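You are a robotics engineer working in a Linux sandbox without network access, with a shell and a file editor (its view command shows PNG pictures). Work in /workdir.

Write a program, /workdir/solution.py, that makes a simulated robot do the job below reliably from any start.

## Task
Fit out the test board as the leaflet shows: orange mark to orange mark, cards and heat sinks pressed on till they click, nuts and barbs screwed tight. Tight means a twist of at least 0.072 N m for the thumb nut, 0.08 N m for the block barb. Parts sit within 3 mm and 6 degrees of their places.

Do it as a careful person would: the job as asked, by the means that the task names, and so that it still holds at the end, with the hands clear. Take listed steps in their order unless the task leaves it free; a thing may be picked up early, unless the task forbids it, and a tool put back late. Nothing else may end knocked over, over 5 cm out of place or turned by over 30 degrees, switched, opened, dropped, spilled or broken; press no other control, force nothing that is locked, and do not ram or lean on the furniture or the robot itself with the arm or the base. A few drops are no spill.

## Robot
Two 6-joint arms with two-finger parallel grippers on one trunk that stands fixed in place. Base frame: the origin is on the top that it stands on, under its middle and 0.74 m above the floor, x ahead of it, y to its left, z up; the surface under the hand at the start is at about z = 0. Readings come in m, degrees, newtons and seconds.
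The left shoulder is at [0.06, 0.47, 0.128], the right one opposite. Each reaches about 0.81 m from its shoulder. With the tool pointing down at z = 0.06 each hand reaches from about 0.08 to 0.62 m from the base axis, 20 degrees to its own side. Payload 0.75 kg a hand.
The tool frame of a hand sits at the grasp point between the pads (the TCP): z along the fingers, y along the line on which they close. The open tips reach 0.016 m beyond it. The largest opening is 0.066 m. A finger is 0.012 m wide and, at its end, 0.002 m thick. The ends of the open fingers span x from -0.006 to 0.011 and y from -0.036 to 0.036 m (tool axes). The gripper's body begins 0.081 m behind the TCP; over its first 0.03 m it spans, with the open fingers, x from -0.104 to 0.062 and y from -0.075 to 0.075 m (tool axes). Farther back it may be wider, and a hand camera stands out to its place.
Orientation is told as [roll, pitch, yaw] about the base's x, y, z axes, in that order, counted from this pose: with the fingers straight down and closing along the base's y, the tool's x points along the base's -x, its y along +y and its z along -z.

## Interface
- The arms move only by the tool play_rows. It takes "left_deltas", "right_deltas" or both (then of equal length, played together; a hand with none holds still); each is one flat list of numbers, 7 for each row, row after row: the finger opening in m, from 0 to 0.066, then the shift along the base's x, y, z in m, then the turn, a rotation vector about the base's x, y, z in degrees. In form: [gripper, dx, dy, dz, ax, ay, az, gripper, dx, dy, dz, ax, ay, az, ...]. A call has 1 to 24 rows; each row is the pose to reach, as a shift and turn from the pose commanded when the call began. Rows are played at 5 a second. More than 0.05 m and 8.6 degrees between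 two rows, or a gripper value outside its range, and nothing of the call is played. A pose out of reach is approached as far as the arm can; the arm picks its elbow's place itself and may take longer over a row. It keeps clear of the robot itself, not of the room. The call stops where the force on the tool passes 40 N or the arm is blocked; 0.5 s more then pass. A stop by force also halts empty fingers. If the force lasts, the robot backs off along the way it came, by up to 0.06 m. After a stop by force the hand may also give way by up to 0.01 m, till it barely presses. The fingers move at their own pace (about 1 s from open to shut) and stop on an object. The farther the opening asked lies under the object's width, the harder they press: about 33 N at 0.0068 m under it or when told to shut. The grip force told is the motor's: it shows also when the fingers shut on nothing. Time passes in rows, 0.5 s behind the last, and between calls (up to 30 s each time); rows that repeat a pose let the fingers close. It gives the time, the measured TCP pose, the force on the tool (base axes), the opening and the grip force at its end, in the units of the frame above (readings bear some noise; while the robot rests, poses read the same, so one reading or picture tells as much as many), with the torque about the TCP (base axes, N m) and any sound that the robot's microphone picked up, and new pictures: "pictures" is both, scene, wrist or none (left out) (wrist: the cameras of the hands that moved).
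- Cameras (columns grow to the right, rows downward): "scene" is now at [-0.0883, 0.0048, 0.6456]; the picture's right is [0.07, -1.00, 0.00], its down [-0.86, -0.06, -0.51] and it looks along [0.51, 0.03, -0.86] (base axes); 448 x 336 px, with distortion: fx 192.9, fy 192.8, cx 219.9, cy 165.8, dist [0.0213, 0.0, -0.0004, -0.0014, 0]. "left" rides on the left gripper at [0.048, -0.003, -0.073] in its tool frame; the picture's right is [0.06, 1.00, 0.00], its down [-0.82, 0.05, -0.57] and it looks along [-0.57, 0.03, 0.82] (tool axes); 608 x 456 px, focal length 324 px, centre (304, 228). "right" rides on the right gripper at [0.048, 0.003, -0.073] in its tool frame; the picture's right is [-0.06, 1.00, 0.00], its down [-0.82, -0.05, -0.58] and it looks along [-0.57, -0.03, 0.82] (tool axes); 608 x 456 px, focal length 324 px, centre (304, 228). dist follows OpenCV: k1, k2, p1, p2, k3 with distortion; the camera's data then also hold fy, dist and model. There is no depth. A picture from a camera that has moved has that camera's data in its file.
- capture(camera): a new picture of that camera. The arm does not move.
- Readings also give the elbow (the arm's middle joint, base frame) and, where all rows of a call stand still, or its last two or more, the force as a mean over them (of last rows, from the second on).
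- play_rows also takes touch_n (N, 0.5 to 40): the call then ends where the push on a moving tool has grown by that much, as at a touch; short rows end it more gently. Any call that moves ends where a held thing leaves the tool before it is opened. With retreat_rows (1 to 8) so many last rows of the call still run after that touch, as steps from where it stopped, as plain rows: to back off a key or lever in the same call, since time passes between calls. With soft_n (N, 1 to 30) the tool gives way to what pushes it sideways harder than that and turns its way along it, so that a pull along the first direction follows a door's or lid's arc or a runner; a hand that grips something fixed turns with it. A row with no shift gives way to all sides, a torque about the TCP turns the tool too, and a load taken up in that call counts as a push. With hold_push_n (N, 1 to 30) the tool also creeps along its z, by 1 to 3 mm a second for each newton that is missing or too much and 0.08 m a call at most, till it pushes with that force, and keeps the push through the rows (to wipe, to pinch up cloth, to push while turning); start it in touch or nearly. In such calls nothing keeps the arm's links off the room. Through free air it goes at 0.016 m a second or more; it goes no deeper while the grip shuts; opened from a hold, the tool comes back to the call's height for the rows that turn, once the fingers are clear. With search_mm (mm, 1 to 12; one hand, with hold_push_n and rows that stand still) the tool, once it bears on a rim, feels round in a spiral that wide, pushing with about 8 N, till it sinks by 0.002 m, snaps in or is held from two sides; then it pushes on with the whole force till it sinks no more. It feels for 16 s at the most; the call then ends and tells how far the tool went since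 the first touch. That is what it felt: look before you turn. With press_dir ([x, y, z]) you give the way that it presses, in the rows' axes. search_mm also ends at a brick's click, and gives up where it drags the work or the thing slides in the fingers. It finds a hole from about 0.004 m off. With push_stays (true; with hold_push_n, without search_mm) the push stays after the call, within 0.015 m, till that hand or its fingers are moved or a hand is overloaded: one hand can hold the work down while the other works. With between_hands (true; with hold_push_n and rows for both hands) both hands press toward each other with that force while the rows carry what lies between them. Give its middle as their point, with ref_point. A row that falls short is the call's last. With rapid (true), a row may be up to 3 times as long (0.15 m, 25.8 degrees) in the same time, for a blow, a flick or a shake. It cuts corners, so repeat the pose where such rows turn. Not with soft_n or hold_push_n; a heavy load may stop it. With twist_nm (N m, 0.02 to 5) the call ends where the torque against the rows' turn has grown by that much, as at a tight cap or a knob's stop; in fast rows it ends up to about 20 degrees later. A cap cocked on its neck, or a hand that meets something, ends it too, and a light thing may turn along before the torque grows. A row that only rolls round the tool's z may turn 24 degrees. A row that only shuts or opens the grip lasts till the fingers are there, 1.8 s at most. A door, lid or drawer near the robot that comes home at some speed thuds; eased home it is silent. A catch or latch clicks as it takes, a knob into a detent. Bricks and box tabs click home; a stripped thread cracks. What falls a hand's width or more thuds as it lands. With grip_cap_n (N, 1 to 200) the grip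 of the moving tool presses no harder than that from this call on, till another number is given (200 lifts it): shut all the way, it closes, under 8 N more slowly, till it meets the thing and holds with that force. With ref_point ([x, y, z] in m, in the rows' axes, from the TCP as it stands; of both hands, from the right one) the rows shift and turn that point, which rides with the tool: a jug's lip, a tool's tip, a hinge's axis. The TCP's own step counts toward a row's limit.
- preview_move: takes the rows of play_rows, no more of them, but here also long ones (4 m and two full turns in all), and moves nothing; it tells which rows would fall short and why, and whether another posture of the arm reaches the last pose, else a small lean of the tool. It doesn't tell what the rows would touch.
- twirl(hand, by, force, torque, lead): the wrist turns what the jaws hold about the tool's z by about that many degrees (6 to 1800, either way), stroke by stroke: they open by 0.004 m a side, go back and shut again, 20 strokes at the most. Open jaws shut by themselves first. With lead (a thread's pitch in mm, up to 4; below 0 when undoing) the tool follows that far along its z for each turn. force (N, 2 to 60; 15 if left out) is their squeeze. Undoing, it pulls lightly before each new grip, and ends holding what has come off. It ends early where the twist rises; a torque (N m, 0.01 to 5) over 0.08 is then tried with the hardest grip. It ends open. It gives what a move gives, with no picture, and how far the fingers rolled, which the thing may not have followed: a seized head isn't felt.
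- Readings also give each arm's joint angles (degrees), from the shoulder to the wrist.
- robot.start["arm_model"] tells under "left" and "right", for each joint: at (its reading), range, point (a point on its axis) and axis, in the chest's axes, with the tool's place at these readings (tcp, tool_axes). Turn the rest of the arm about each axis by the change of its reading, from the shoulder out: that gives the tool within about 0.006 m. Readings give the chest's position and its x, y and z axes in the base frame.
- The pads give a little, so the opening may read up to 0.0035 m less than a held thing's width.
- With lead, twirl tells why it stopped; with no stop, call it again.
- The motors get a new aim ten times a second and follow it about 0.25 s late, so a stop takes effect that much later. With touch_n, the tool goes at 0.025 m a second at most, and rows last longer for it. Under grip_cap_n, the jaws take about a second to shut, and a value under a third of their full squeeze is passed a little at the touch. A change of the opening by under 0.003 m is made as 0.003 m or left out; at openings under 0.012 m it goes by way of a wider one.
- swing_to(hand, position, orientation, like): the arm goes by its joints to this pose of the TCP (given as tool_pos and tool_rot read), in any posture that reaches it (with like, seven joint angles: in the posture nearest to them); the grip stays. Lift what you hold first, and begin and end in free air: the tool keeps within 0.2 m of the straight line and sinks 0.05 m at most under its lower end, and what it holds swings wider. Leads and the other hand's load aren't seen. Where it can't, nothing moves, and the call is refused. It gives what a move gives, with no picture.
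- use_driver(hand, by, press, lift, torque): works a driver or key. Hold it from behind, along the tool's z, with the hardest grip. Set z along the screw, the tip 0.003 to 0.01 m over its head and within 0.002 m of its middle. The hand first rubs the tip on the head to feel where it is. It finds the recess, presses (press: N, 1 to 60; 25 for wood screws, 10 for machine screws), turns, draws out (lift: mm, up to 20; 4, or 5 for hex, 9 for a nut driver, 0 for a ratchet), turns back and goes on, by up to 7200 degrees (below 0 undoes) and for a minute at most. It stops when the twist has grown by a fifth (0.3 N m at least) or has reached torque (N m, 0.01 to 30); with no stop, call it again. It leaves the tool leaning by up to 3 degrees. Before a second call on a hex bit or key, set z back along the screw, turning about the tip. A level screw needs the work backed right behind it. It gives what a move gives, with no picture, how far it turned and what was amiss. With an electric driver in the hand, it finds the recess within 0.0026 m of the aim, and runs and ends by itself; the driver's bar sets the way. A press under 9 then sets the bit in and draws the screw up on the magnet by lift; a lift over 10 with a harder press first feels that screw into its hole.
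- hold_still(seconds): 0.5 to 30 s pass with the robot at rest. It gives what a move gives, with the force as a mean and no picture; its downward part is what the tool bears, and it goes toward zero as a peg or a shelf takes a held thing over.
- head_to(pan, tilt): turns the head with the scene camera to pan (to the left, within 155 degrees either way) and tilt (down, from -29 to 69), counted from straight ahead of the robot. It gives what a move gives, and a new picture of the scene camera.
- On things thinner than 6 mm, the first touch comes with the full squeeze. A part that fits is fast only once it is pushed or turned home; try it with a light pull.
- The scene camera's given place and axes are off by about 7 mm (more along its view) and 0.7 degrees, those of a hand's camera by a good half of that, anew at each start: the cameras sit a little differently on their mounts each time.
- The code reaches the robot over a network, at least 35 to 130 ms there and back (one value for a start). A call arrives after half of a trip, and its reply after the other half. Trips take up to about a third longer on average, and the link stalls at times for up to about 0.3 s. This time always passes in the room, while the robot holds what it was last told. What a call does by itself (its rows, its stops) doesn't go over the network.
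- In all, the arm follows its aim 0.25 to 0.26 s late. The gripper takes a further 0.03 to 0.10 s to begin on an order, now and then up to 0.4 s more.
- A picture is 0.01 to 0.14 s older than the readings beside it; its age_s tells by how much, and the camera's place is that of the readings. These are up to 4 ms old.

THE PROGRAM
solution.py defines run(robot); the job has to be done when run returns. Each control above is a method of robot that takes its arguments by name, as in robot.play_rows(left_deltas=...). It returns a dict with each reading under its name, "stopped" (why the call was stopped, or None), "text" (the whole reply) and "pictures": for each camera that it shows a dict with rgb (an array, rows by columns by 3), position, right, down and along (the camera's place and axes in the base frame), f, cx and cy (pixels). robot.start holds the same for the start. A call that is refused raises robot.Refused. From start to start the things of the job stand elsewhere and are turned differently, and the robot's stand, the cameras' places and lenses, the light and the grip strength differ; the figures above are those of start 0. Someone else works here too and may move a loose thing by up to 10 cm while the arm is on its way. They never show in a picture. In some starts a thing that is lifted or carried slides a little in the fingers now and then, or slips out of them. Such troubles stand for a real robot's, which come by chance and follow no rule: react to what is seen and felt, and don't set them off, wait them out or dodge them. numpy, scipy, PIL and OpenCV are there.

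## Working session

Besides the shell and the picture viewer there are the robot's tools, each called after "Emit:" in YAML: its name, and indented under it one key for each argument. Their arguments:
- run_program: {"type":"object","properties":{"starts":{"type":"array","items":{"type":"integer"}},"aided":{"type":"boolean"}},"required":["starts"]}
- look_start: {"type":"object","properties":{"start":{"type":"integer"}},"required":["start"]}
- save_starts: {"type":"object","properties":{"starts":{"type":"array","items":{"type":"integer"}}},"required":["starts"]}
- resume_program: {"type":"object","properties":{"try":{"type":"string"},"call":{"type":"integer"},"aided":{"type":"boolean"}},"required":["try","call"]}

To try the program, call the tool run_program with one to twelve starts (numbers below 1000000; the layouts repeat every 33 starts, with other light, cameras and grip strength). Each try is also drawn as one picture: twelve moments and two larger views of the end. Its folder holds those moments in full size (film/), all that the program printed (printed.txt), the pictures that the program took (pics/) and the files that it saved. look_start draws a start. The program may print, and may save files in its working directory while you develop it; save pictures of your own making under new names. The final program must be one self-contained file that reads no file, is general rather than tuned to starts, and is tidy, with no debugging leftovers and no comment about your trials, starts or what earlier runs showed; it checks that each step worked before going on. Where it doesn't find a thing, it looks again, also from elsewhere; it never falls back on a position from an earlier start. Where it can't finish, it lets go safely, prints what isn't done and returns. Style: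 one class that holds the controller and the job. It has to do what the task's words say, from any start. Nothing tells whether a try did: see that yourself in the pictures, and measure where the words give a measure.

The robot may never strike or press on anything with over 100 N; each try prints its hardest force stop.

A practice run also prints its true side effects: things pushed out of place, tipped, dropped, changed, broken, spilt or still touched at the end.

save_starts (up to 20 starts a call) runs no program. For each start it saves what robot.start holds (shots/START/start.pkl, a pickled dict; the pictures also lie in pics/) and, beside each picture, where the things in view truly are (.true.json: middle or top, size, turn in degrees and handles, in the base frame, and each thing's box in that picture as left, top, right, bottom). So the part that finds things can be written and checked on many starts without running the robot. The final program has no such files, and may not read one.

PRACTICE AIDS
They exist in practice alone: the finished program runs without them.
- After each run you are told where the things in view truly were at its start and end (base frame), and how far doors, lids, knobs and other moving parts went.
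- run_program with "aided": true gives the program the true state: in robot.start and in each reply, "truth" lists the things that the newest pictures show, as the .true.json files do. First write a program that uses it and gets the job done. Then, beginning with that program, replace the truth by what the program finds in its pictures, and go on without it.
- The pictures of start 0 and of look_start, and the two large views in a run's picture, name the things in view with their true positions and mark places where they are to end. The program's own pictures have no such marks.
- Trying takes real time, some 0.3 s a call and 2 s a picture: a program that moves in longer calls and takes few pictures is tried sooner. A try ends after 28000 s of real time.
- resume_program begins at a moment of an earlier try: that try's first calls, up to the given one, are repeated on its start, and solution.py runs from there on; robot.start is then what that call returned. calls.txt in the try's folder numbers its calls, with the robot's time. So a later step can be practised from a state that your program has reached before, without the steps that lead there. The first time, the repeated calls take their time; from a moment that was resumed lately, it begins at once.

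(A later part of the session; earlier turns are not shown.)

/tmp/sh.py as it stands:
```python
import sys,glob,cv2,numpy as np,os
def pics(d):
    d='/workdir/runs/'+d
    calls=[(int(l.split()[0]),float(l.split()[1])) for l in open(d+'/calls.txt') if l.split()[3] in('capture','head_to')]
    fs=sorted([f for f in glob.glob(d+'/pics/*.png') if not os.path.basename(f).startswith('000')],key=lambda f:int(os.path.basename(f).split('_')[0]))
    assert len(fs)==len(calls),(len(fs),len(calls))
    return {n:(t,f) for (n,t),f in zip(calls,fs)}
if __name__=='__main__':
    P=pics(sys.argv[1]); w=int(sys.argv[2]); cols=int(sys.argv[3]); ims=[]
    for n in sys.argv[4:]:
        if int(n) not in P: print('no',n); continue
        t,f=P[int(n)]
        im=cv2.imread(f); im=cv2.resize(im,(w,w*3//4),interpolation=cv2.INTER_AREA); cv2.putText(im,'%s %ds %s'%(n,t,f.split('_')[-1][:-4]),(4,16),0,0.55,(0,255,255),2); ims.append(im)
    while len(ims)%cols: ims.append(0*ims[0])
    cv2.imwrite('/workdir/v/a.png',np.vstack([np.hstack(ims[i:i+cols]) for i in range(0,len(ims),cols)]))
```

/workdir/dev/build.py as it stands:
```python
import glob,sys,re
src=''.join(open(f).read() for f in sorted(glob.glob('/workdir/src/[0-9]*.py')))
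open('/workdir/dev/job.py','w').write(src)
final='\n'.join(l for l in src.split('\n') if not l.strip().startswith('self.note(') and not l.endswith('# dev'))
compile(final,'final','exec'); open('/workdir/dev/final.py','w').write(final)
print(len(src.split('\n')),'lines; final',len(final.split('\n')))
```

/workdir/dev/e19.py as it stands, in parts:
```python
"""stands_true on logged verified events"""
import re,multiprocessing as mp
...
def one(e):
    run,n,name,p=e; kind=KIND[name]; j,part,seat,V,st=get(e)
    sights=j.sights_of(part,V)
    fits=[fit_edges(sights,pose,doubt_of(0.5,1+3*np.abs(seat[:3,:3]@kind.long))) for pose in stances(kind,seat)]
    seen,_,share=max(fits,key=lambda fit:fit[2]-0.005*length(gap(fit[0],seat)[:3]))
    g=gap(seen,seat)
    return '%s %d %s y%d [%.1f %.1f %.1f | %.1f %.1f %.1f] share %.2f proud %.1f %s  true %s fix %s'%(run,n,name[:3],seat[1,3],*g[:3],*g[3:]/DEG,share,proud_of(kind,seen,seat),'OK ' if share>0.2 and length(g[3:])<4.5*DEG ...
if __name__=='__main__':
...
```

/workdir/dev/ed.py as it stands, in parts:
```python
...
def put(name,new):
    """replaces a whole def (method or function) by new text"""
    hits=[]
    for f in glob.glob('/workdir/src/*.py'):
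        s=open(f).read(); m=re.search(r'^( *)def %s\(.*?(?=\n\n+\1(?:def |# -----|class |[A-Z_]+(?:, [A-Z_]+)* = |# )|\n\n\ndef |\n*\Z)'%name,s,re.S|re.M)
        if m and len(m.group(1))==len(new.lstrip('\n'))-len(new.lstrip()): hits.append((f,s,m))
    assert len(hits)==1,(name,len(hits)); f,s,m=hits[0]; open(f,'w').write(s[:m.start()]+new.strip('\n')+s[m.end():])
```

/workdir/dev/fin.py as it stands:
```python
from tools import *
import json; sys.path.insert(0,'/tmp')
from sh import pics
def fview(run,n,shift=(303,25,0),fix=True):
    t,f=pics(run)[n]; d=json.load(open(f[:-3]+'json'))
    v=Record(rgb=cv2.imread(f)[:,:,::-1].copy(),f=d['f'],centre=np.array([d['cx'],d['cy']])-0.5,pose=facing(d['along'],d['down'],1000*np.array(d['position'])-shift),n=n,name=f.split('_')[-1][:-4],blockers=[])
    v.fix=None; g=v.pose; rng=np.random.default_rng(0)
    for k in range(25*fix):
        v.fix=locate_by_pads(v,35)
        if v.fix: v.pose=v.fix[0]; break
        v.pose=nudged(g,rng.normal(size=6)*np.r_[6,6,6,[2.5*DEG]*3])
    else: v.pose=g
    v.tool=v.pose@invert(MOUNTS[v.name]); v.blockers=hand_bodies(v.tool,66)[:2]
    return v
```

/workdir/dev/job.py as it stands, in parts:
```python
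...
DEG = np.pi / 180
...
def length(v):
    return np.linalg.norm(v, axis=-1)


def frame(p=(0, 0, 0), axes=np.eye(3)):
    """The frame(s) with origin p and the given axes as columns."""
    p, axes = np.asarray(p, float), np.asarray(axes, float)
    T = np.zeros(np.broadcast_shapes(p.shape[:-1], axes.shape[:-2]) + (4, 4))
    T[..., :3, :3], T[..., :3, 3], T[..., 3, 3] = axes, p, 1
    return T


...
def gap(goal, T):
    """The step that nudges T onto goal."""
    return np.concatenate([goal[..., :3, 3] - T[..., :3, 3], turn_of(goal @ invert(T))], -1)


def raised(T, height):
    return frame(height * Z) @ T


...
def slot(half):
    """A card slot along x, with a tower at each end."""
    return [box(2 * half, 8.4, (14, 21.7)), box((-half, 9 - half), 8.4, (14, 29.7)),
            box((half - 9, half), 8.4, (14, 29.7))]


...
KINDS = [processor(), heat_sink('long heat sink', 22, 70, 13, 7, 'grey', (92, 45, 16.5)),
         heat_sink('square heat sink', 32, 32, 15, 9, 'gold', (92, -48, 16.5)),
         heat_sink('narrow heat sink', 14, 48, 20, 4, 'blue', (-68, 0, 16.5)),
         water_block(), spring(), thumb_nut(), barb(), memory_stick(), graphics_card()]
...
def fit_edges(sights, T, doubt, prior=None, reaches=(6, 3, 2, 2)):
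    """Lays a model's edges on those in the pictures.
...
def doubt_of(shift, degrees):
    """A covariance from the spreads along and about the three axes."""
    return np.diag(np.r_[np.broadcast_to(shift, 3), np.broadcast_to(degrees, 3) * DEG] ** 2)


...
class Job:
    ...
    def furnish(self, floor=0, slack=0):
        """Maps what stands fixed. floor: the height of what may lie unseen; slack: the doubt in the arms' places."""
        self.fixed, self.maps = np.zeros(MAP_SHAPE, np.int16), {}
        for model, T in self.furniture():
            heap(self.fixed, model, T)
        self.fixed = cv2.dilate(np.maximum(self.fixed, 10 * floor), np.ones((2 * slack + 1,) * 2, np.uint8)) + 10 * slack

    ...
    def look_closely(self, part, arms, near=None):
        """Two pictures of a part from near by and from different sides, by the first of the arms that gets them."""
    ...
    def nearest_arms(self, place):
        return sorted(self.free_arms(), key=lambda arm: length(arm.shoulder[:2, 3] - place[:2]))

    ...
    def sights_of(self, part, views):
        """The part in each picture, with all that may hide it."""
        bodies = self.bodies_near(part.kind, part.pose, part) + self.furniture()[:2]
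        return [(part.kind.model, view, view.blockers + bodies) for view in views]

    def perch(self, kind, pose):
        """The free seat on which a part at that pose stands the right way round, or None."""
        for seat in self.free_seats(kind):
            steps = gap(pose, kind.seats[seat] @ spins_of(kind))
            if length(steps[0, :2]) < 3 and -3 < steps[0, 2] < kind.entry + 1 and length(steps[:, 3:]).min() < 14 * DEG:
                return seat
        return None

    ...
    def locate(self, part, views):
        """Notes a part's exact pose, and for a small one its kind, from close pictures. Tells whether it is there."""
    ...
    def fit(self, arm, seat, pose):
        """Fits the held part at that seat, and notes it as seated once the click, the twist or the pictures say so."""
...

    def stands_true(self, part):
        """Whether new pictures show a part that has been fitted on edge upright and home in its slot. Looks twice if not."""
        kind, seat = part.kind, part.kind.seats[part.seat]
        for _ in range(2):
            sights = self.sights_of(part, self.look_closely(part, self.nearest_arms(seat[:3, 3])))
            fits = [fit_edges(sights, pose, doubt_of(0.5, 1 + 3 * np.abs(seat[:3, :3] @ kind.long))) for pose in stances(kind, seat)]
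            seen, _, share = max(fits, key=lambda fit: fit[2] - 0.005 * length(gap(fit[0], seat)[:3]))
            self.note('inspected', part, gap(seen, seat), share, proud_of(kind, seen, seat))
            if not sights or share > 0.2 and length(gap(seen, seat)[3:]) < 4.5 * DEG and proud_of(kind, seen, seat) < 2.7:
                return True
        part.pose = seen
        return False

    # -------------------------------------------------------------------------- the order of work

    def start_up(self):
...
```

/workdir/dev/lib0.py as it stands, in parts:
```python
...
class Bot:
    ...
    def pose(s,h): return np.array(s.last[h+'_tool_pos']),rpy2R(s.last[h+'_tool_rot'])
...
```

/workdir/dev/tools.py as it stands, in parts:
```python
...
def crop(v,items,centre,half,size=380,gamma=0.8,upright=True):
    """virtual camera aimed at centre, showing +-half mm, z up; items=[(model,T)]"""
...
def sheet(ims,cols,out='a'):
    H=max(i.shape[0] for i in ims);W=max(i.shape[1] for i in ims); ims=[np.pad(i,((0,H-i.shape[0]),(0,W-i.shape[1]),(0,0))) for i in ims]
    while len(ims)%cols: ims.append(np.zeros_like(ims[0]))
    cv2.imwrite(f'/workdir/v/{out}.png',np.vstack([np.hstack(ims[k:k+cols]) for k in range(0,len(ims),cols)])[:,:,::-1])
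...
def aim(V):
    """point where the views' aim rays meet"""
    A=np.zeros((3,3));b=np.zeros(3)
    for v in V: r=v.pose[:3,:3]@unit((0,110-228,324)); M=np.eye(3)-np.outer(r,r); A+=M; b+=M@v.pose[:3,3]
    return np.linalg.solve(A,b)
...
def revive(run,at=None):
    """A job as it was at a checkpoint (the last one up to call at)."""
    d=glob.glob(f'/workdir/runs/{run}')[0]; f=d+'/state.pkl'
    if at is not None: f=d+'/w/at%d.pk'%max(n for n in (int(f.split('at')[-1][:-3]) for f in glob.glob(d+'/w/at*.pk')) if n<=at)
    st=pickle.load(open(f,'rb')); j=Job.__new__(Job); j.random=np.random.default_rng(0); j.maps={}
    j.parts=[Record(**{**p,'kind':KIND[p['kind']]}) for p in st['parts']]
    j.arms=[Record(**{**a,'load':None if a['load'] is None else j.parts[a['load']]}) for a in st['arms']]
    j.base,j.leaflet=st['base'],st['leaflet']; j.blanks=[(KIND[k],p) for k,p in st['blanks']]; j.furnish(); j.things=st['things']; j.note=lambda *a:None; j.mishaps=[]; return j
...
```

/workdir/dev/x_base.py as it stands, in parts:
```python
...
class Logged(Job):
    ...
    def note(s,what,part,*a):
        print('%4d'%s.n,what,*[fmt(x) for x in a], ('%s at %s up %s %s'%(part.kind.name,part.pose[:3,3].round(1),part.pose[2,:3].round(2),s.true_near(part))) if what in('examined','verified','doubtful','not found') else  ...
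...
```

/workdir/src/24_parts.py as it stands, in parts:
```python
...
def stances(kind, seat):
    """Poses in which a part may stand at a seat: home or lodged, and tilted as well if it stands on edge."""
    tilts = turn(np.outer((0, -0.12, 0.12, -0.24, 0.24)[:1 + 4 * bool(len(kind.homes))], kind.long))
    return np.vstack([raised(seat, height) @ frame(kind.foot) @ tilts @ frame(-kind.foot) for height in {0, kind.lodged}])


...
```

```bash
cd /workdir/dev; cat ../src/24_parts.py | sed -n 60,215p; sed -n 1,50p ../src/80_handle.py
```

```text
    grasps += [grasp for x in (-1, 1) for grasp in jaws((0, 0, height / 2), Z, height, 4, (0, 30), x * X, -1, 2)]
    return kind(name, pieces, grasps, [seat], [UPRIGHT, ON_SIDE, UPSIDE_DOWN], 'press', 7, 1.7)


def processor():
    pieces = [box(45, 37.5, (0, 1.1), 'green'), box(38.5, 32.2, (0.5, 4.1), 'grey'),
              mark([(-18.5, 15.4, 4.1), (-5.8, 15.4, 4.1), (-18.5, 2.7, 4.1)], Z, 'orange')]
    grasps = [grasp for across, width in ((Y, 32.2), (X, 38.5)) for lean, depth in ((0, 2.1), (11, 1.4), (22, 0.5))
              for grasp in jaws((0, 0, 4.1), across, width, depth, (lean,), fits=lean, cost=lean / 10)]
    return kind('processor', pieces, grasps, [(0, 0, 17.8)], [UPRIGHT, UPSIDE_DOWN], 'lay', 2, folds=1, squeeze=20,
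                rounds=2, leans=turn(14 * DEG * np.array([X, -X, Y, -Y])))


def water_block():
    pieces = [rounded_box(52.2, 70.4, (5, 20), 3, 'grey'), box(52, 70, (0, 5.1), 'orange'),
              patch(42, 8, 20.9, colour='blue')]
    for y in (-22, 22):
        pieces += ring(20.7, 11.4, (19, 27.6), (0, y))[:2]
    for x, y in STUDS:
        pieces += ring(14, 5.1, (4.9, 7.5), (x, y), 'grey')
        pieces += placed(about(Z, np.arctan2(y, x)), [box((20, 54), 9.2, (4.9, 7.5), 'grey')])
    grasps = jaws((0, 0, 13), X, 52.2, 7, (0, 15, 30), fits=30) + jaws((0, 0, 10), X, 52.2, 4, (180,), cost=1)
    return kind('water block', pieces, grasps, [(0, 0, 21.9)], [UPRIGHT, UPSIDE_DOWN], 'lay', 26.8)


def round_grasps(width, height, level, depth, fits):
    """Along the axis, centred for twirling; aslant for standing the part up; crosswise or by its ends for carrying it."""
    by_ends = [grasp for x in (-1, 1) for grasp in jaws((0, 0, height / 2), Z, height, 3.5, (0, 25), x * X, -1, 2)]
    return by_ends + spun(jaws((0, 0, level), Y, width, depth, (0,), off=0)
                          + jaws((0, 0, level), Y, width, 3.5, (20, 90, 180), fits=fits, cost=0.5)
                          + jaws((0, 0, level), Y, width, min(width / 2 - 4.7, 3.5), (*LEANS[:-1], 135), cost=0.5))


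def spring():
    pieces = [*ring(12, 5, (16.8, 18), colour='grey')[:2], *ring(12, 5, (0, 1.2), colour='grey')[::2],
              drum(10.3, (0.5, 17.5), colour='grey')]
    return kind('mounting spring', pieces, round_grasps(12, 18, 9, 5, 20), [(x, y, 29.4) for x, y in STUDS],
                [UPRIGHT, ON_SIDE], 'lay', 24.2, folds=0)


def thumb_nut():
    pieces = [*ring(17.6, 4.8, (5, 16), colour='grey')[:2], *ring(11.6, 4.8, (0, 5.1), colour='grey')[::2]]
    return kind('thumb nut', pieces, round_grasps(17.6, 16, 10.5, 7.5, 0), [(x, y, 46.7) for x, y in STUDS],
                [UPRIGHT, ON_SIDE, UPSIDE_DOWN], 'screw', 7, 4.1, folds=0, pitch=0.7, torque=0.072)


def barb():
    pieces = [drum(12.4, (0, 5.5), colour='gold'), drum(19.6, (4.7, 15.9), colour='gold'),
              drum(11.5, (15, 20.8), colour='gold'), mark(circle(9.1, 29), Z), mark(circle(9.5, 0), -Z),
              *[solid(np.vstack([circle(13.3, low), circle(10.9, high)]), 'gold') for low, high in ((19.8, 24.2), (24, 29))]]
    return kind('block barb', pieces, round_grasps(19.6, 29, 10.2, 3.5, 0), [(0, y, 45.6) for y in (22, -22)],
                [UPRIGHT, ON_SIDE], 'screw', 3.9, 3.9, folds=0, rounds=0, pitch=1.3, torque=0.08)


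def memory_stick():
    pieces = [box((-46, 63), 6.6, (7, 36), 'grey'), box((-63, -46.1), 6.8, (7, 36), 'orange'),
              box(133.4, 1.3, (0, 31), 'dark'), *[patch((x - 0.8, x + 0.8), 6.6, 36) for x in np.linspace(-36, 53, 10)]]
    grasps = [grasp for x in (0, -20, 20) for grasp in jaws((x, 0, 28), Y, 6.8, 7, (0, 15, 30), fits=30, cost=abs(x) / 8)]
    grasps += [grasp for x in (-55, 55) for grasp in jaws((x, 0, 28), Y, 6.8, 6, (0, 25, 33, 39, 45, 52, 90), fits=-1, cost=0.5)]
    grasps += [grasp for x in (-40, 0, 40) for y in (-1, 1) for grasp in jaws((x, 0, 18), Z, 36, 2, (0,), y * Y, -1, 1.5)]
    return kind('memory stick', pieces, grasps, [(0, y, 16.8) for y in MEMORY_ROWS],
                [about(X, np.pi / 2), about(X, -np.pi / 2)], 'press', 13, 4.2, folds=1,
                homes=[(-8, y, 22) for y in RACK_ROWS], leans=about(X, np.radians([-50, -22, 0, 22, 50])))


def graphics_card():
    face = frame((0, 0, 39.3), np.array([Y, -Z, -X]).T)
    fans = [mark(circle(size, 15.7, (y, 0)), Z, colour) for y in (-34, 34) for size, colour in ((42, 'dark'), (14, None))]
    pieces = [box(1.6, 150, (13.9, 64), 'dark'), box(1.6, 85, (7.9, 14.4), 'dark'), box(1.6, 85, (0, 8), 'gold'),
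              *placed(face, [rounded_box(141.6, 49.2, (0.7, 15.7), 2, 'red'), *fans])]
    grasps = [grasp for y in (0, -20, 20)
              for grasp in jaws((-7.45, y, 54), X, 16.5, 9, (0, 15, 30), fits=30, cost=abs(y) / 15)]
    grasps += [grasp for y in (-55, 55) for grasp in jaws((-7.45, y, 50), X, 16.5, 9, (0, 45, 90), fits=-1, cost=1)]
    grasps += [grasp for y in (-1, 1) for x in (-1, 1) for aslant in (-0.15, 0, 0.3, 0.6)
               for grasp in jaws((-7.45, 56 * y, 39), Z, 50, 5, (0,), unit((x, -aslant * y, 0)), -1, 1 + abs(aslant))]
    return kind('graphics card', pieces, grasps, [(134, 10, 16)], [ON_OTHER_SIDE, ON_SIDE], 'press', 13.7, 3, folds=1,
                homes=[(125, 260, 36)], leans=about(Y, np.radians([-60, -30, 0, 30, 60, -120, 120])))


# In the leaflet's order.
KINDS = [processor(), heat_sink('long heat sink', 22, 70, 13, 7, 'grey', (92, 45, 16.5)),
         heat_sink('square heat sink', 32, 32, 15, 9, 'gold', (92, -48, 16.5)),
         heat_sink('narrow heat sink', 14, 48, 20, 4, 'blue', (-68, 0, 16.5)),
         water_block(), spring(), thumb_nut(), barb(), memory_stick(), graphics_card()]
SPRING, BARB, MEMORY = KINDS[5], KINDS[7], KINDS[8]
COILS = build([drum(10, (-8, 8), colour='grey', seen=False), *[drum(10.6, (z, z + 1.2)) for z in np.arange(-6.6, 6, 2.4)]], 1)
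SMALL_KINDS = [kind for kind in KINDS if not kind.folds]
LARGE_KINDS = [KINDS[k] for k in (9, 4, 8, 3, 2, 1, 0)]


def between_fingers(kind, tools, rim):
    """From where to where the part extends along the closing line, within the fingers' outline grown by the rim."""
    points = np.float32(np.vstack([kind.model.edges[:, :3], kind.model.skin[::2, :3]]))
    extents = []
    for some in np.array_split(np.float32(invert(tools)), len(tools) // 200 + 1):
        x, y, z = np.moveaxis(carry(some, points), -1, 0)
        inside = (z < TIP + rim) & (np.abs(x - PAD_MIDDLE) < 5 + rim + 0.24 * (TIP - z))
        extents.append(np.c_[np.where(inside, y, 99).min(1), np.where(inside, y, -99).max(1)])
    return np.vstack(extents).T


def stray_grasps(kind, random, count):
    """Listed grasps, shifted and turned at random on the faces that they close on, and set askew to them.

    Gives the listed ones' numbers, the tool's frames when shut and before that, and the skews."""
    numbers, pads = random.integers(len(kind.grasps), size=count), frame((PAD_MIDDLE, 0, TIP - 4))
    shifts, skews = random.normal(size=(2, count, 3)) * (1, 0, 1) * random.random((2, count, 1))
    shut = kind.tool[numbers] @ pads @ frame(shifts * (2 + 0.2 * kind.radius)) @ about(Y, random.uniform(0, 7, count))
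    return numbers, shut @ invert(pads), shut @ turn(skews * 18 * DEG) @ invert(pads), length(skews) * 18 * DEG


def rivals_of(kind):
    """The kinds that may be taken for this one from afar."""
    return [kind] if kind.folds else SMALL_KINDS


def at_home(kind, poses):
    """At which of the poses the part stands in a groove of its rack."""
    return (length(poses[:, None, :3, 3] - kind.homes[:, :3, 3]) < 6).any(1) & (poses[:, 2, 2] > 0.985)


def proud_of(kind, pose, seat):
    """How far a part stands over its seat: a round one at its middle, any other at its highest corner."""
    rises = (carry(pose, kind.model.corners) - carry(seat, kind.model.corners))[:, 2]
    return rises.max() if kind.folds else rises.mean()


def stances(kind, seat):
    """Poses in which a part may stand at a seat: home or lodged, and tilted as well if it stands on edge."""
    tilts = turn(np.outer((0, -0.12, 0.12, -0.24, 0.24)[:1 + 4 * bool(len(kind.homes))], kind.long))
    return np.vstack([raised(seat, height) @ frame(kind.foot) @ tilts @ frame(-kind.foot) for height in {0, kind.lodged}])


def on_table(kind, poses):
    return raised(poses, -carry(poses, kind.model.corners)[..., 2:].min(-2))


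def right_way_up(kind, poses):
    """A spring is alike at both ends, so it is never noted as upside down."""
    return np.where((poses[..., 2:3, 2:3] < -0.5) & (kind is SPRING), poses @ UPSIDE_DOWN, poses)


def spins_of(kind):
    """The turns about its z axis that leave a part as it was."""
    count = kind.folds or 24
    return about(Z, np.arange(count) * 2 * np.pi / count)


def levelled(kind, pose):
    """The pose, with a round part's y axis level; and that set straight on its nearest rest."""
    if not kind.folds:
        pose = facing(pose[:3, 2], np.cross(Z, pose[:3, 2]) + 0.3 * Y * (abs(pose[2, 2]) > 0.98), pose[:3, 3])
        pose = pose @ about(Z, np.pi * (pose[2, 0] > 0.5))
    ups = np.vstack([kind.rests[:, 2, :3], -kind.rests[:, 2, :3], Z]) @ pose[:3, :3].T
    up = ups[np.argmax(ups[:, 2])]
    return pose, nudged(pose, np.r_[0, 0, 0, unit(np.cross(up, Z)) * np.arccos(min(up[2], 1))])

    # -------------------------------------------------------------------------- taking and putting down

    def opening_at(self, arm, tool, width, part):
        """How far the fingers can open around a part, with the tool there."""
        wide = min(width + PLAY[1], 66)
        roomy = self.is_free(arm, joints_for(arm, tool)[None], 0, wide, part, alone=True)[0]
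        return wide if roomy else min(width + PLAY[0], 66)

    def holds(self, arm):
        return arm.load is not None and max(arm.grasp.width - 4, 0.8) < arm.width < arm.grasp.width + 2.5

    def make_do(self, arm):
        """Where the shut fingers have their part by another width than they should, takes that as a hold to carry it by."""
        if not self.holds(arm) and arm.opening == 0 and arm.width > 2:
            arm.grasp = Record(tool=arm.grasp.tool, width=arm.width + 1, fits=False)

    def holder(self, part):
        return next((arm for arm in self.arms if arm.load is part), None)

    def held_pose(self, arm):
        return self.tool(arm) @ arm.grip

    def shut(self, arm, squeeze):
        self.set_fingers(arm, 0, grip_cap_n=squeeze)
        self.play(arm, [arm.q], touches=True)

    def take(self, arm, part, grasp):
        """Takes a part from where it rests, or from the other hand."""
        kind, tool, giver = part.kind, part.pose @ grasp.start, self.other(arm)
        opening, self.sought = self.opening_at(arm, tool, grasp.span, part), tool
        self.set_fingers(arm, opening, grip_cap_n=200)
        self.travel(arm, joints_for(arm, backed(tool, STAND_OFF)), rest=2)
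        view = self.look(arm)
        doubt = doubt_along(view.pose[:3, 3] - part.seen[:3, 3], 0.25, 1, 30 / kind.radius)
        seen, _, share = fit_edges(self.sights_of(part, [view]), part.seen, doubt)
        self.note('stand-off', part, gap(seen, part.seen), share)
        if share < 0.5 * part.share:
            raise Setback(f'the {kind.name} is not where it was')
        tool = frame((seen[:3, 3] - part.seen[:3, 3]) * (1, 1, giver.load is part)) @ tool
        self.slide(arm, backed(tool, 0.8 * STAND_OFF), backed(tool, 4), speed=12, rest=2)
        self.slide(arm, tool, speed=4, rest=2)
        self.note('arrived', part, gap(tool, self.tool(arm)))
        for bar, tries in ((9, 1), (4, 5)):
            if length(gap(tool, self.tool(arm))[:3]) > bar:
                raise Setback(f'the fingers do not get around the {kind.name}')
            self.settle(arm, tool, frame(TIP * Z), np.r_[1.1, 1.1, min(kind.half[2] / 5, 1), [2 * DEG] * 3], tries)
        miss = gap(invert(self.tool(arm)) @ tool, UPRIGHT) * (1, 0, 1, 0, 1, 0)
        self.note('settled', part, gap(tool, self.tool(arm)))
        self.shut(arm, kind.squeeze)
```

```bash
cd /workdir; cat src/75_plan.py; cat runs/033_start228/printed.txt runs/033_start212/printed.txt
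```

```text
    # -------------------------------------------------------------------------- choosing grasps

    def reach_costs(self, arm, tools, widths, part, rise):
        """What it costs to have the hand at each of the tool frames around the part; infinite where it can't.

        The hand must also get to stand back from there, and to rise by that much. Frames cost more near the robot itself
        and the ends of the joints' ranges, with the elbow almost stretched, and where something has gone wrong."""
        shape, tools = tools.shape[:-2], tools.reshape(-1, 4, 4)
        widths, q = np.broadcast_to(widths, shape).ravel(), joints_for(arm, tools)
        rows = np.flatnonzero(within_range(arm, q) & (carry(tools, PALM.corners)[..., 2].min(1) > 5))
        ends = np.repeat(q[None], 3, 0)
        if len(rows):
            ends[1:, rows] = joints_for(arm, backed(tools[rows], STAND_OFF)), joints_for(arm, raised(tools[rows], rise))
        rows, costs = rows[within_range(arm, ends[:, rows], 0.3 * DEG).all(0)], np.full(len(q), np.inf)
        for width in np.unique(widths[rows]):
            own = rows[widths[rows] == width]
            for end, play, cost in ((0, PLAY[0], np.inf), (1, PLAY[0], 0.6), (0, PLAY[1], 0.0)):
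                own = own[self.is_free(arm, ends[end, own], 0, min(width + play, 66), part, alone=True)]
                costs[own] = cost
        costs[rows] += 0.3 * np.maximum(5 - off_own_body(arm, q[rows]), 0)
        slack = np.abs(ends[..., None, :] - JOINT_RANGE[arm.name]).min(2) / DEG
        costs += 0.4 * (np.maximum(1 - slack[0] / (15, 15, 15, 20, 15, 40), 0) ** 2).sum(1)
        costs += np.maximum(2.5 - slack.min((0, 2)), 0) + np.maximum(1.85 - q[:, 2] / (29 * DEG), 0) ** 2
        for mishap in self.mishaps:
            costs += 1.5 * (length(carry(tools, HAND_MARKS) - carry(mishap, HAND_MARKS)).mean(1) < 22)
        return costs.reshape(shape)

    def grasp_costs(self, part, poses, rise):
        """The costs of all grasps at each of the part's poses (arms x poses x grasps)."""
        kind = part.kind
        return kind.cost + np.array([self.reach_costs(arm, poses[:, None] @ kind.tool, kind.width, part, rise)
                                     for arm in self.arms])

    def free_seats(self, kind):
        taken = [part.seat for part in self.parts if part.kind is kind]
        return [seat for seat in range(len(kind.seats)) if seat not in taken]

    def table_places(self, part, rests):
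        """Poses in which the part can be put down on the bare table, half of them within reach of both arms."""
        kind, heights = part.kind, self.heights(part)[0]
        count = np.clip(15000 // len(kind.grasps), 80, 400)
        room = cv2.distanceTransform(np.uint8(heights <= heights.min()), cv2.DIST_L2, 3)
        spots = np.c_[self.random.uniform(*TABLE, (20000, 2)), np.zeros(20000)]
        spots = spots[room.take(cell_of(spots)) > kind.radius + 12]
        shared = np.max([length(spots - arm.shoulder[:3, 3]) for arm in self.arms], 0)
        spots = np.vstack([self.random.choice(spots[np.argsort(shared)[:960]], count), spots[length(spots) < 420][:count]])
        rests = rests[self.random.choice(len(rests), len(spots)) * (self.random.random(len(spots)) < 0.4)]
        rests = rests @ spins_of(kind)[self.random.integers(kind.folds or 1, size=len(spots))]
        return on_table(kind, frame(spots) @ about(Z, self.random.uniform(0, 2 * np.pi, len(spots))) @ rests)

    def meeting_places(self, count):
        """Poses in the air between the arms at which one can hand a part to the other."""
        spots = carry(self.base, self.random.uniform((190, -70, 170), (400, 70, 330), (count, 3)))
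        return frame(spots, Rotation.from_quat(self.random.normal(size=(count, 4))).as_matrix())

    def hands_agree(self, kind, first, width):
        """Which of a kind's grasps leave room for another hand that holds the part with the first."""
        bodies = hand_bodies(first, width + PLAY[1])
        points = np.array([hand_points(width + PLAY[1])[0] for width in kind.width])
        places = carry(kind.tool, points)
        return ~touching(places, 6 + 6 * (points[..., 2] < -40), bodies).any(1)

    def plan(self, part, thorough, aside=False):
        """What it costs to get the part fitted from each grasp of each arm, and from each stop on the way.

        thorough: with stops at all. aside: the part is to be put down on the table in any case."""
        kind = part.kind
        seats = (kind.seats[self.free_seats(kind), None] @ spins_of(kind)[:kind.folds or 1]).reshape(-1, 4, 4)
        final = np.where(kind.fits, self.grasp_costs(part, seats, kind.entry + 25).min(1), np.inf)
        plan = Record(held=final, table=np.zeros((0, 4, 4)), air=np.zeros((0, 4, 4)))
        if not (thorough or aside):
            return plan
        plan.table = self.table_places(part, kind.rests)
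        at_rest = self.grasp_costs(part, plan.table, LIFT)
        if kind.radius > 50:
            plan.air = self.meeting_places(900)
            in_air = self.grasp_costs(part, plan.air, 0)
            clash = np.where([self.hands_agree(kind, *grasp) for grasp in zip(kind.tool, kind.width)], 0, np.inf)
        for _ in range(3):
            plan.from_table = STOP_COST + (at_rest + plan.held[:, None]).min((0, 2))
            held = (at_rest + plan.from_table[:, None]).min(1)
            if len(plan.air):
                plan.from_air = STOP_COST + in_air + plan.held[:, None]
                onward = np.array([(plan.from_air[::-1] + row).min(2) for row in clash]).transpose(1, 2, 0)
                held = np.minimum(held, (in_air + onward).min(1))
            plan.held = np.minimum(final, held)
        if aside:
            plan.from_table, plan.air = np.minimum(plan.from_table, 20), plan.air[:0]
            plan.held = (at_rest + plan.from_table[:, None]).min(1)
        return plan

    def choose_grasp(self, part, plan):
        """The best of the listed grasps of a resting part: its cost, the arm and the grasp."""
        costs = self.grasp_costs(part, part.pose[None], LIFT)[:, 0] + plan.held
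        costs += self.random.uniform(0, 0.02, costs.shape)
        side, number = np.unravel_index(np.argmin(costs), costs.shape)
        return costs[side, number], self.arms[side], part.kind.grasps[number]

    def table_stops(self, arm, part, grip, width, plan):
        """The cost and the pose at which the hand best lets go of the part at one of the plan's places on the table.

        Where the hand would get too low, it sets the part down tilted or drops it a little."""
        righting = unit(np.cross((plan.table @ invert(grip))[:, :3, 2], -Z))
        best = np.inf, None
        for degrees, height, cost in ((0, 0, 0), (7, 0, 1.5), (0, 3, 2), (12, 2, 4), (20, 3, 9)):
            if cost + plan.from_table.min() < best[0]:
                poses = nudged(plan.table, np.c_[0 * righting, degrees * DEG * righting])
                poses = raised(on_table(part.kind, poses), height)
                costs = cost + np.minimum(plan.from_table, 20) + self.reach_costs(arm, poses @ invert(grip), width, part, LIFT)
                best = min(best, (costs.min(), poses[np.argmin(costs)]), key=lambda stop: stop[0])
        return best

    def air_stops(self, arm, part, grip, width, plan):
        """What it costs to pass the part on, at each of the plan's places in the air and to each grasp."""
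        if not len(plan.air):
            return np.full((1, 1), np.inf)
        costs = self.reach_costs(arm, plan.air @ invert(grip), width, part, 0)[:, None] + plan.from_air[int(arm is self.arms[0])]
        return np.where(self.hands_agree(part.kind, invert(grip), width), costs, np.inf)

    def improvise(self, part, plan):
        """Grasps for a part that the listed ones don't get at, each with its cost and its arm."""
        kind, found = part.kind, []
        numbers, tools, starts, skews = stray_grasps(kind, self.random, 60000)
        steep = np.flatnonzero(((part.pose @ starts)[:, 2, 2] < -0.3) & (skews < 22 * DEG))
        for arm in self.arms:
            rows = steep[within_range(arm, joints_for(arm, part.pose @ starts[steep]))][:3000]
            for rim in (-2.5, 2):
                ends = between_fingers(kind, tools[rows], rim)
                rows = rows[(np.abs(ends * [[-1], [1]] - kind.width[numbers[rows]] / 2) < 0.8).all(0)]
            low, high = between_fingers(kind, starts[rows], 2)
            centred, spans = starts[rows] @ frame(np.outer(low + high, Y) / 2), 2 * np.ceil((high - low) / 2)
            levers = length(carry(invert(tools[rows]), kind.bulk[None])[:, 0, ::2] - (3, 10))
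            costs = 4 + np.sinh(skews[rows] / (7 * DEG)) + levers / 15
            costs += 2 * self.reach_costs(arm, part.pose @ centred, spans, part, LIFT) + np.where(spans > 61, np.inf, 0)
            for k in np.argsort(costs)[:min(np.isfinite(costs).sum(), 5)]:
                grasp = Record(tool=tools[rows[k]], start=centred[k], width=kind.width[numbers[rows[k]]], span=spans[k],
                               fits=False)
                if not touching(carry(grasp.start, hand_points(grasp.span + 2)[0]), 0, [(kind.model, UPRIGHT)]).any():
                    hold = arm, part, invert(grasp.tool), grasp.width, plan
                    found.append((costs[k] + min(self.table_stops(*hold)[0], self.air_stops(*hold).min(), 25), arm, grasp))
        return found

    def best_grasp(self, part, aside):
        """The cost, the arm and the grasp by which a resting part is best taken, and the plan for what follows."""
        for thorough in (False, True):
            plan = self.plan(part, thorough, aside)
            best = self.choose_grasp(part, plan)
            if best[0] < STOP_COST or aside:
                break
        for bar in (6, 12, 20, 30):
            if len(plan.table) and best[0] > plan.from_table.min() + bar:
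                best = min([best, *self.improvise(part, plan)], key=lambda option: option[0])
        return *best, plan
   226 s  Fitted: processor.
   276 s  Fitted: long heat sink.
   319 s  Fitted: square heat sink.
   379 s  Setback: the narrow heat sink has shifted in the fingers.
   387 s  Setback: the narrow heat sink has shifted in the fingers.
   461 s  Fitted: narrow heat sink.
   507 s  Fitted: water block.
   550 s  Fitted: mounting spring.
   595 s  Fitted: mounting spring.
   640 s  Fitted: mounting spring.
   724 s  Fitted: mounting spring.
   883 s  Fitted: thumb nut.
  1076 s  Fitted: thumb nut.
  1206 s  Setback: stopped in row 5 (left hand): the held thing left the tool; the commanded pose is now the measured one.
  1220 s  Setback: the thumb nut is not where it was.
  1788 s  Setback: a pose is out of reach.
  1996 s  Fitted: thumb nut.
  2415 s  Stopped: a thumb nut is not to be found. Not done: 1 x thumb nut, 2 x block barb, 4 x memory stick, 1 x graphics card.
   351 s  Setback: stopped in row 4 (left hand): the held thing left the tool; the commanded pose is now the measured one.
   402 s  Fitted: processor.
   454 s  Fitted: long heat sink.
   504 s  Fitted: square heat sink.
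   628 s  Fitted: narrow heat sink.
   680 s  Fitted: water block.
   728 s  Fitted: mounting spring.
   776 s  Fitted: mounting spring.
   809 s  Setback: stopped in row 15 (right hand): the held thing left the tool; the commanded pose is now the measured one.
   820 s  Setback: the mounting spring is not where it was.
   937 s  Fitted: mounting spring.
  1025 s  Fitted: mounting spring.
  1192 s  Fitted: thumb nut.
  1370 s  Fitted: thumb nut.
  1590 s  Fitted: thumb nut.
  1819 s  Fitted: thumb nut.
  1958 s  Fitted: block barb.
  2097 s  Fitted: block barb.
  2149 s  Fitted: memory stick.
  2205 s  Fitted: memory stick.
  2233 s  Setback: no clear way for the left arm.
  2274 s  Fitted: memory stick.
  2370 s  Setback: the memory stick is not home.
  2424 s  Fitted: memory stick.
  2434 s  Setback: the graphics card is not where it was.
  2477 s  Setback: the fingers missed the graphics card.
  2564 s  Fitted: graphics card.
```

```bash
cd /workdir/dev; cat > /tmp/x.py <<'E'
from ed import *
put('stands_true','''    def stands_true(self, part):
        """Whether new pictures show a part that has been fitted on edge upright and home in its slot. Looks twice if not."""
        kind, seat = part.kind, part.kind.seats[part.seat]
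        crest = frame(kind.foot * (1, 1, -1))
        for _ in range(2):
            sights = self.sights_of(part, self.look_closely(part, self.nearest_arms(seat[:3, 3])))
            fits = [fit_edges(sights, pose, doubt_of(0.5, 1 + 3 * np.abs(seat[:3, :3] @ kind.long))) for pose in stances(kind, seat)]
            seen, _, share = max(fits, key=lambda fit: fit[2] - 0.005 * length(gap(fit[0], seat)[:3]))
            lean = length(gap(seen @ crest, seat @ crest)[:2]) / (2 * kind.half[2])
            self.note('inspected', part, gap(seen, seat), share, lean / DEG)
            if not sights or share > 0.2 and lean < 4.2 * DEG and length(gap(seen, seat)[:3]) < 2.8:
                return True
        part.pose = seen
        return False
''')
E
PYTHONPATH=. python3 /tmp/x.py; python3 build.py; cat ed.py; sed -n 1,58p ../src/24_parts.py
sed -i "s/    g=gap(seen,seat)/    g=gap(seen,seat); crest=frame(kind.foot*(1,1,-1)); lean=length(gap(seen@crest,seat@crest)[:2])\/(2*kind.half[2])\/DEG/; s/proud_of(kind,seen,seat),'OK ' if share>0.2 and length(g\[3:\])<4.5\*DEG and proud_of(kind,seen,seat)<2.7/lean,'OK ' if share>0.2 and lean<4.2 and length(g[:3])<2.8/; s/proud %.1f/lean %.1f/" e19.py; ./py e19.py > /tmp/o.txt; grep BAD /tmp/o.txt | cut -c1-150; grep OK /tmp/o.txt | sed 's/.*lean //' | sort -n | tail -8
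```

```text
2764 lines; final 2735
import re,glob
def sub(old,new,count=1):
    hits=[f for f in glob.glob('/workdir/src/*.py') if old in open(f).read()]
    assert len(hits)==1,(len(hits),old[:80]); s=open(hits[0]).read(); assert s.count(old)==count,(s.count(old),old[:80]); open(hits[0],'w').write(s.replace(old,new))
def put(name,new):
    """replaces a whole def (method or function) by new text"""
    hits=[]
    for f in glob.glob('/workdir/src/*.py'):
        s=open(f).read(); m=re.search(r'^( *)def %s\(.*?(?=\n\n+\1(?:def |# -----|class |[A-Z_]+(?:, [A-Z_]+)* = |# )|\n\n\ndef |\n*\Z)'%name,s,re.S|re.M)
        if m and len(m.group(1))==len(new.lstrip('\n'))-len(new.lstrip()): hits.append((f,s,m))
    assert len(hits)==1,(name,len(hits)); f,s,m=hits[0]; open(f,'w').write(s[:m.start()]+new.strip('\n')+s[m.end():])


# ------------------------------------------------------------------------------------ the parts

UPRIGHT, UPSIDE_DOWN, HALF_TURN = np.eye(4), about(Y, np.pi), about(Z, np.pi)
ON_SIDE, ON_OTHER_SIDE = about(Y, np.pi / 2), about(Y, -np.pi / 2)
LEANS = (30, 38, 45, 52, 60, 90)


def jaws(spot, across, width, depth, leans=(0,), inward=-Z, fits=0, cost=0.0, off=PAD_MIDDLE):
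    """Grasps that close across a spot of a part, with the tips reaching that deep beyond it.

    The hand comes from inward, leaning about the closing line by each of the leans (degrees), to either side
    and with its camera on either side. A grasp that leans by no more than fits serves for fitting the part."""
    return [Record(tool=facing(about(unit(across), lean * DEG)[:3, :3] @ inward, flip * np.asarray(across), spot)
                   @ frame((-off, 0, depth - TIP)), width=width, fits=abs(lean) <= fits, cost=cost + abs(lean) / 90)
            for lean in {sign * lean for lean in leans for sign in (1, -1)} for flip in (1, -1)]


def spun(grasps):
    """The grasps at each twelfth of a half turn about a round part's axis."""
    return [Record(**{**vars(grasp), 'tool': about(Z, k * np.pi / 12) @ grasp.tool})
            for grasp in grasps for k in range(12)]


def kind(name, pieces, grasps, seats, rests, way, entry, lodged=0.0, folds=2, leans=(), homes=(), squeeze=200,
         rounds=4, **traits):
    """A kind of part, described as it sits on the board with its foot at the origin; its frame lies at its middle.

    entry, lodged: how high over its seat it is at the first touch, and when it waits to be pressed or screwed home.
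    folds: how often it looks alike in a turn about z (0: round). homes: its places in a rack.
    rounds: how many stretches of a spiral it may be led along to find its way in."""
    corners = np.vstack([piece.corners for piece in pieces])
    middle = frame((corners.min(0) + corners.max(0)) / 2)
    model = build(placed(invert(middle), pieces), float(np.clip(length(np.ptp(corners, axis=0)) / 40, 1, 3)))
    grasps = [grasp for grasp in grasps if not touching(
        carry(invert(middle) @ grasp.tool, hand_points(grasp.width + 2)[0]), -0.3, [(model, UPRIGHT)]).any()]
    for grasp in grasps:
        grasp.tool = grasp.start = invert(middle) @ grasp.tool
        grasp.span = grasp.width
    columns = {key: np.array([getattr(grasp, key) for grasp in grasps]) for key in ('tool', 'width', 'fits', 'cost')}
    bulk = frame(model.skin[:, :3].mean(0))
    return Record(name=name, model=model, seats=frame(np.array(seats, float)) @ middle, rests=np.array(rests), way=way,
                  entry=entry, lodged=lodged, folds=folds, leans=leans, squeeze=squeeze, rounds=rounds, foot=-middle[:3, 3],
                  half=model.corners.max(0), radius=length(model.corners).max(), outline=outline_points(model, 9),
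                  long=np.eye(3)[np.argmax(model.corners.max(0))], bulk=bulk[:3, 3],
                  twins=bulk @ turn(np.pi * np.eye(3)) @ invert(bulk),
                  homes=(frame(np.reshape(homes, (-1, 1, 3))) @ about(Z, [0, np.pi])).reshape(-1, 4, 4),
                  grasps=grasps, **columns, **traits)


def heat_sink(name, width, long, height, fins, colour, seat):
    ears = [piece for y in (-1, 1) for piece in ring(11, 4.6, (0, 2.7), (0, y * (long / 2 + 5)), colour, 3)]
    pieces = [box(width, long, (0, 2.8), colour), *ears, *[
        box((x - 0.75, x + 0.75), long, (2, height), colour) for x in np.linspace(-1, 1, fins) * (width - 1.5) / 2]]
    grasps = jaws((0, 0, height / 2), X, width, height / 2 - 3, (0, 15, 30), fits=30)
    grasps += jaws((0, 0, height / 2), X, width, 4, (45, 135, 180), fits=-1, cost=1)
    if long < 60:
030_start75 1377 mem y102 [0.5 -1.2 4.9 | -0.0 -0.5 0.1] share 0.69 lean 2.0 BAD  true (1375, 0, array([ 0., -1.,  5.])) fix [True, True]
030_start75 1398 mem y102 [0.0 -2.3 -0.1 | 8.9 1.2 -0.1] share 0.70 lean 8.1 BAD  true (1396, 9, array([ 0., -3., -1.])) fix [True, True]
031_start83 1344 gra y10 [0.4 0.1 2.8 | 0.2 -1.9 -0.0] share 0.41 lean 0.6 BAD  true None fix [True, True]
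031_start87 1427 mem y-102 [1.7 -0.6 2.7 | 1.3 0.1 0.2] share 0.55 lean 3.2 BAD  true (1425, 2, array([0., 0., 3.])) fix [True, True]
031_start88 1462 gra y10 [0.6 -0.5 5.1 | 0.8 -1.5 0.3] share 0.57 lean 0.9 BAD  true None fix [True, True]
031_start88 1526 gra y10 [-6.6 0.3 -1.4 | -0.2 -14.4 0.9] share 0.24 lean 13.3 BAD  true None fix [True, True]
031_start88 1556 gra y10 [-8.6 -0.3 -3.2 | -1.0 -11.1 0.6] share 0.30 lean 13.4 BAD  true None fix [True, True]
031_start88 1570 gra y10 [-6.1 0.2 -3.3 | -0.6 -17.1 0.7] share 0.35 lean 14.2 BAD  true None fix [True, True]
031_start88 1719 gra y10 [0.6 0.0 3.2 | 0.1 0.7 0.0] share 0.60 lean 0.9 BAD  true None fix [True, True]
031_start93 1696 mem y-102 [1.4 -0.5 2.7 | 0.2 2.0 0.2] share 0.62 lean 3.4 BAD  true (1835, 14, array([0., 5., 3.])) fix [True, True]
031_start93 1726 mem y-102 [0.1 4.9 2.4 | -13.6 0.3 0.0] share 0.65 lean 14.5 BAD  true (1835, 14, array([0., 5., 3.])) fix [True, True]
031_start93 1742 mem y-102 [0.4 4.8 3.3 | -13.4 -0.0 -0.0] share 0.65 lean 14.4 BAD  true (1835, 14, array([0., 5., 3.])) fix [True, True]
031_start93 1758 mem y-102 [1.9 4.9 2.9 | -13.2 1.1 0.2] share 0.64 lean 14.7 BAD  true (1835, 14, array([0., 5., 3.])) fix [True, True]
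031_start93 1928 mem y-78 [0.3 0.8 5.6 | 0.6 1.1 -0.1] share 0.72 lean 1.4 BAD  true (1950, 3, array([0., 1., 0.])) fix [True, True]
031_start94 1380 mem y-78 [0.2 -4.5 -0.9 | 12.9 0.5 -0.2] share 0.60 lean 13.5 BAD  true (1380, 14, array([ 0., -4., -1.])) fix [True, True]
031_start94 1601 gra y10 [-0.8 -0.1 3.3 | -0.1 -1.8 -0.2] share 0.53 lean 1.6 BAD  true None fix [True, True]
031_start96 1414 mem y-102 [0.1 -1.5 3.0 | -0.1 -0.4 0.2] share 0.43 lean 2.3 BAD  true None fix [True, True]
031_start96 1429 mem y-102 [-0.4 4.5 -0.8 | -17.6 -1.7 0.0] share 0.49 lean 15.9 BAD  true None fix [True, True]
031_start96 1433 mem y-102 [0.5 4.5 -1.6 | -17.7 -0.5 0.1] share 0.40 lean 15.8 BAD  true None fix [True, True]
031_start96 1448 mem y-102 [0.4 4.3 -0.7 | -17.7 -0.7 -0.0] share 0.38 lean 15.6 BAD  true None fix [True, True]
031_start96 1467 mem y-102 [-1.2 4.5 -2.0 | -17.8 -0.9 0.1] share 0.44 lean 16.1 BAD  true None fix [True, True]
031_start96 1858 gra y10 [-0.2 -0.1 2.9 | -0.2 -1.0 -0.2] share 0.54 lean 0.6 BAD  true None fix [True, True]
2.0 OK   true (1532, 2, array([0., 1., 1.])) fix [True, True]
2.1 OK   true (1495, 2, array([ 0., -1.,  0.])) fix [True, True]
2.1 OK   true (1613, 2, array([0., 1., 0.])) fix [True, True]
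2.2 OK   true (1338, 2, array([0., 0., 1.])) fix [True, True]
2.2 OK   true (1532, 2, array([ 0., -1.,  0.])) fix [True, True]
2.5 OK   true (1473, 2, array([ 0., -1.,  1.])) fix [True, True]
3.0 OK   true (1352, 3, array([ 0., -1.,  0.])) fix [True, True]
3.2 OK   true (1950, 3, array([0., 1., 0.])) fix [True, True]
```

```bash
cd /workdir/dev; cat > e20.py <<'E'
from fin import *
j=revive('032_start96'); print([(p.kind.name,p.seat) for p in j.parts if p.seat is not None])
sh=(253,-25,0)
V=[fview('033_start228',n,sh) for n in (785,787)]
for v in V: v.cover=v.blockers
print([bool(v.fix) for v in V], aim(V))
NUT=KINDS[6]
j.parts=[Record(kind=k,pose=k.seats[i],seat=i,failures=0) for k in KINDS[:6] for i in range(len(k.seats))]
j.furnish()
a=aim(V); i=np.argmin(length(NUT.seats[:,:2,3]-a[:2])); print('seat',i,NUT.seats[i][:3,3])
ims=[crop(v,[],NUT.seats[i][:3,3],70,380) for v in V]
for off in ((0,0,-17),(0,0,4),(4,3,-10)):
    part=Record(kind=NUT,pose=frame(off)@NUT.seats[i],seat=None,failures=1); j.parts.append(part)
    t=time.time(); ok=j.locate(part,V); print(ok,part.kind.name,part.pose[:3,3],part.pose[2,:3],[(f.kind.name,round(f.value,2),round(f.share,2)) for f in part.fits],j.perch(part.kind,part.pose),time.time()-t)
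    j.parts.pop()
ims+=[crop(v,[(part.kind.model,part.pose)],NUT.seats[i][:3,3],30,380) for v in V]
for k in range(4):
    if k!=i:
        part=Record(kind=NUT,pose=raised(NUT.seats[k],4),seat=None,failures=0)
        ok=j.locate(part,V); print(k,ok,part.kind.name,part.pose[:3,3],part.pose[2,:3],[(f.kind.name,round(f.value,2),round(f.share,2)) for f in part.fits],j.perch(part.kind,part.pose))
sheet(ims,2)
E
./py e20.py
```

```text
[('graphics card', 0), ('water block', 0), ('narrow heat sink', 0), ('square heat sink', 0), ('processor', 0), ('thumb nut', 1), ('mounting spring', 1)]
[True, True] [-49.13  36.66  -8.82]
seat 2 [-44.   40.   54.7]
True thumb nut [-44.15  39.91  59.36] [ 0.02 -0.02  1.  ] [('mounting spring', np.float64(0.5), np.float64(0.22)), ('thumb nut', np.float64(0.81), np.float64(0.56)), ('block barb', np.float64(0.31), np.float64(0.2))] 2 3.5550665855407715
True thumb nut [-44.17  39.79  59.32] [ 0.04 -0.04  1.  ] [('mounting spring', np.float64(0.5), np.float64(0.21)), ('thumb nut', np.float64(0.84), np.float64(0.57)), ('block barb', np.float64(0.27), np.float64(0.18))] 2 3.5729293823242188
True thumb nut [-44.15  39.91  59.36] [ 0.02 -0.02  1.  ] [('mounting spring', np.float64(0.49), np.float64(0.22)), ('thumb nut', np.float64(0.81), np.float64(0.56)), ('block barb', np.float64(0.26), np.float64(0.18))] 2 3.332221031188965
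0 False thumb nut [44.  40.  58.7] [0. 0. 1.] [('mounting spring', np.float64(0.61), np.float64(0.43)), ('thumb nut', np.float64(0.66), np.float64(0.55)), ('block barb', np.float64(0.51), np.float64(0.38))] 0
1 False thumb nut [ 44.  -40.   58.7] [0. 0. 1.] [('mounting spring', np.float64(0.37), np.float64(0.27)), ('thumb nut', np.float64(0.68), np.float64(0.63)), ('block barb', np.float64(0.55), np.float64(0.48))] 1
3 False thumb nut [-44.  -40.   58.7] [0. 0. 1.] [('mounting spring', np.float64(0.44), np.float64(0.41)), ('thumb nut', np.float64(0.37), np.float64(0.29)), ('block barb', np.float64(0.48), np.float64(0.44))] 3
```

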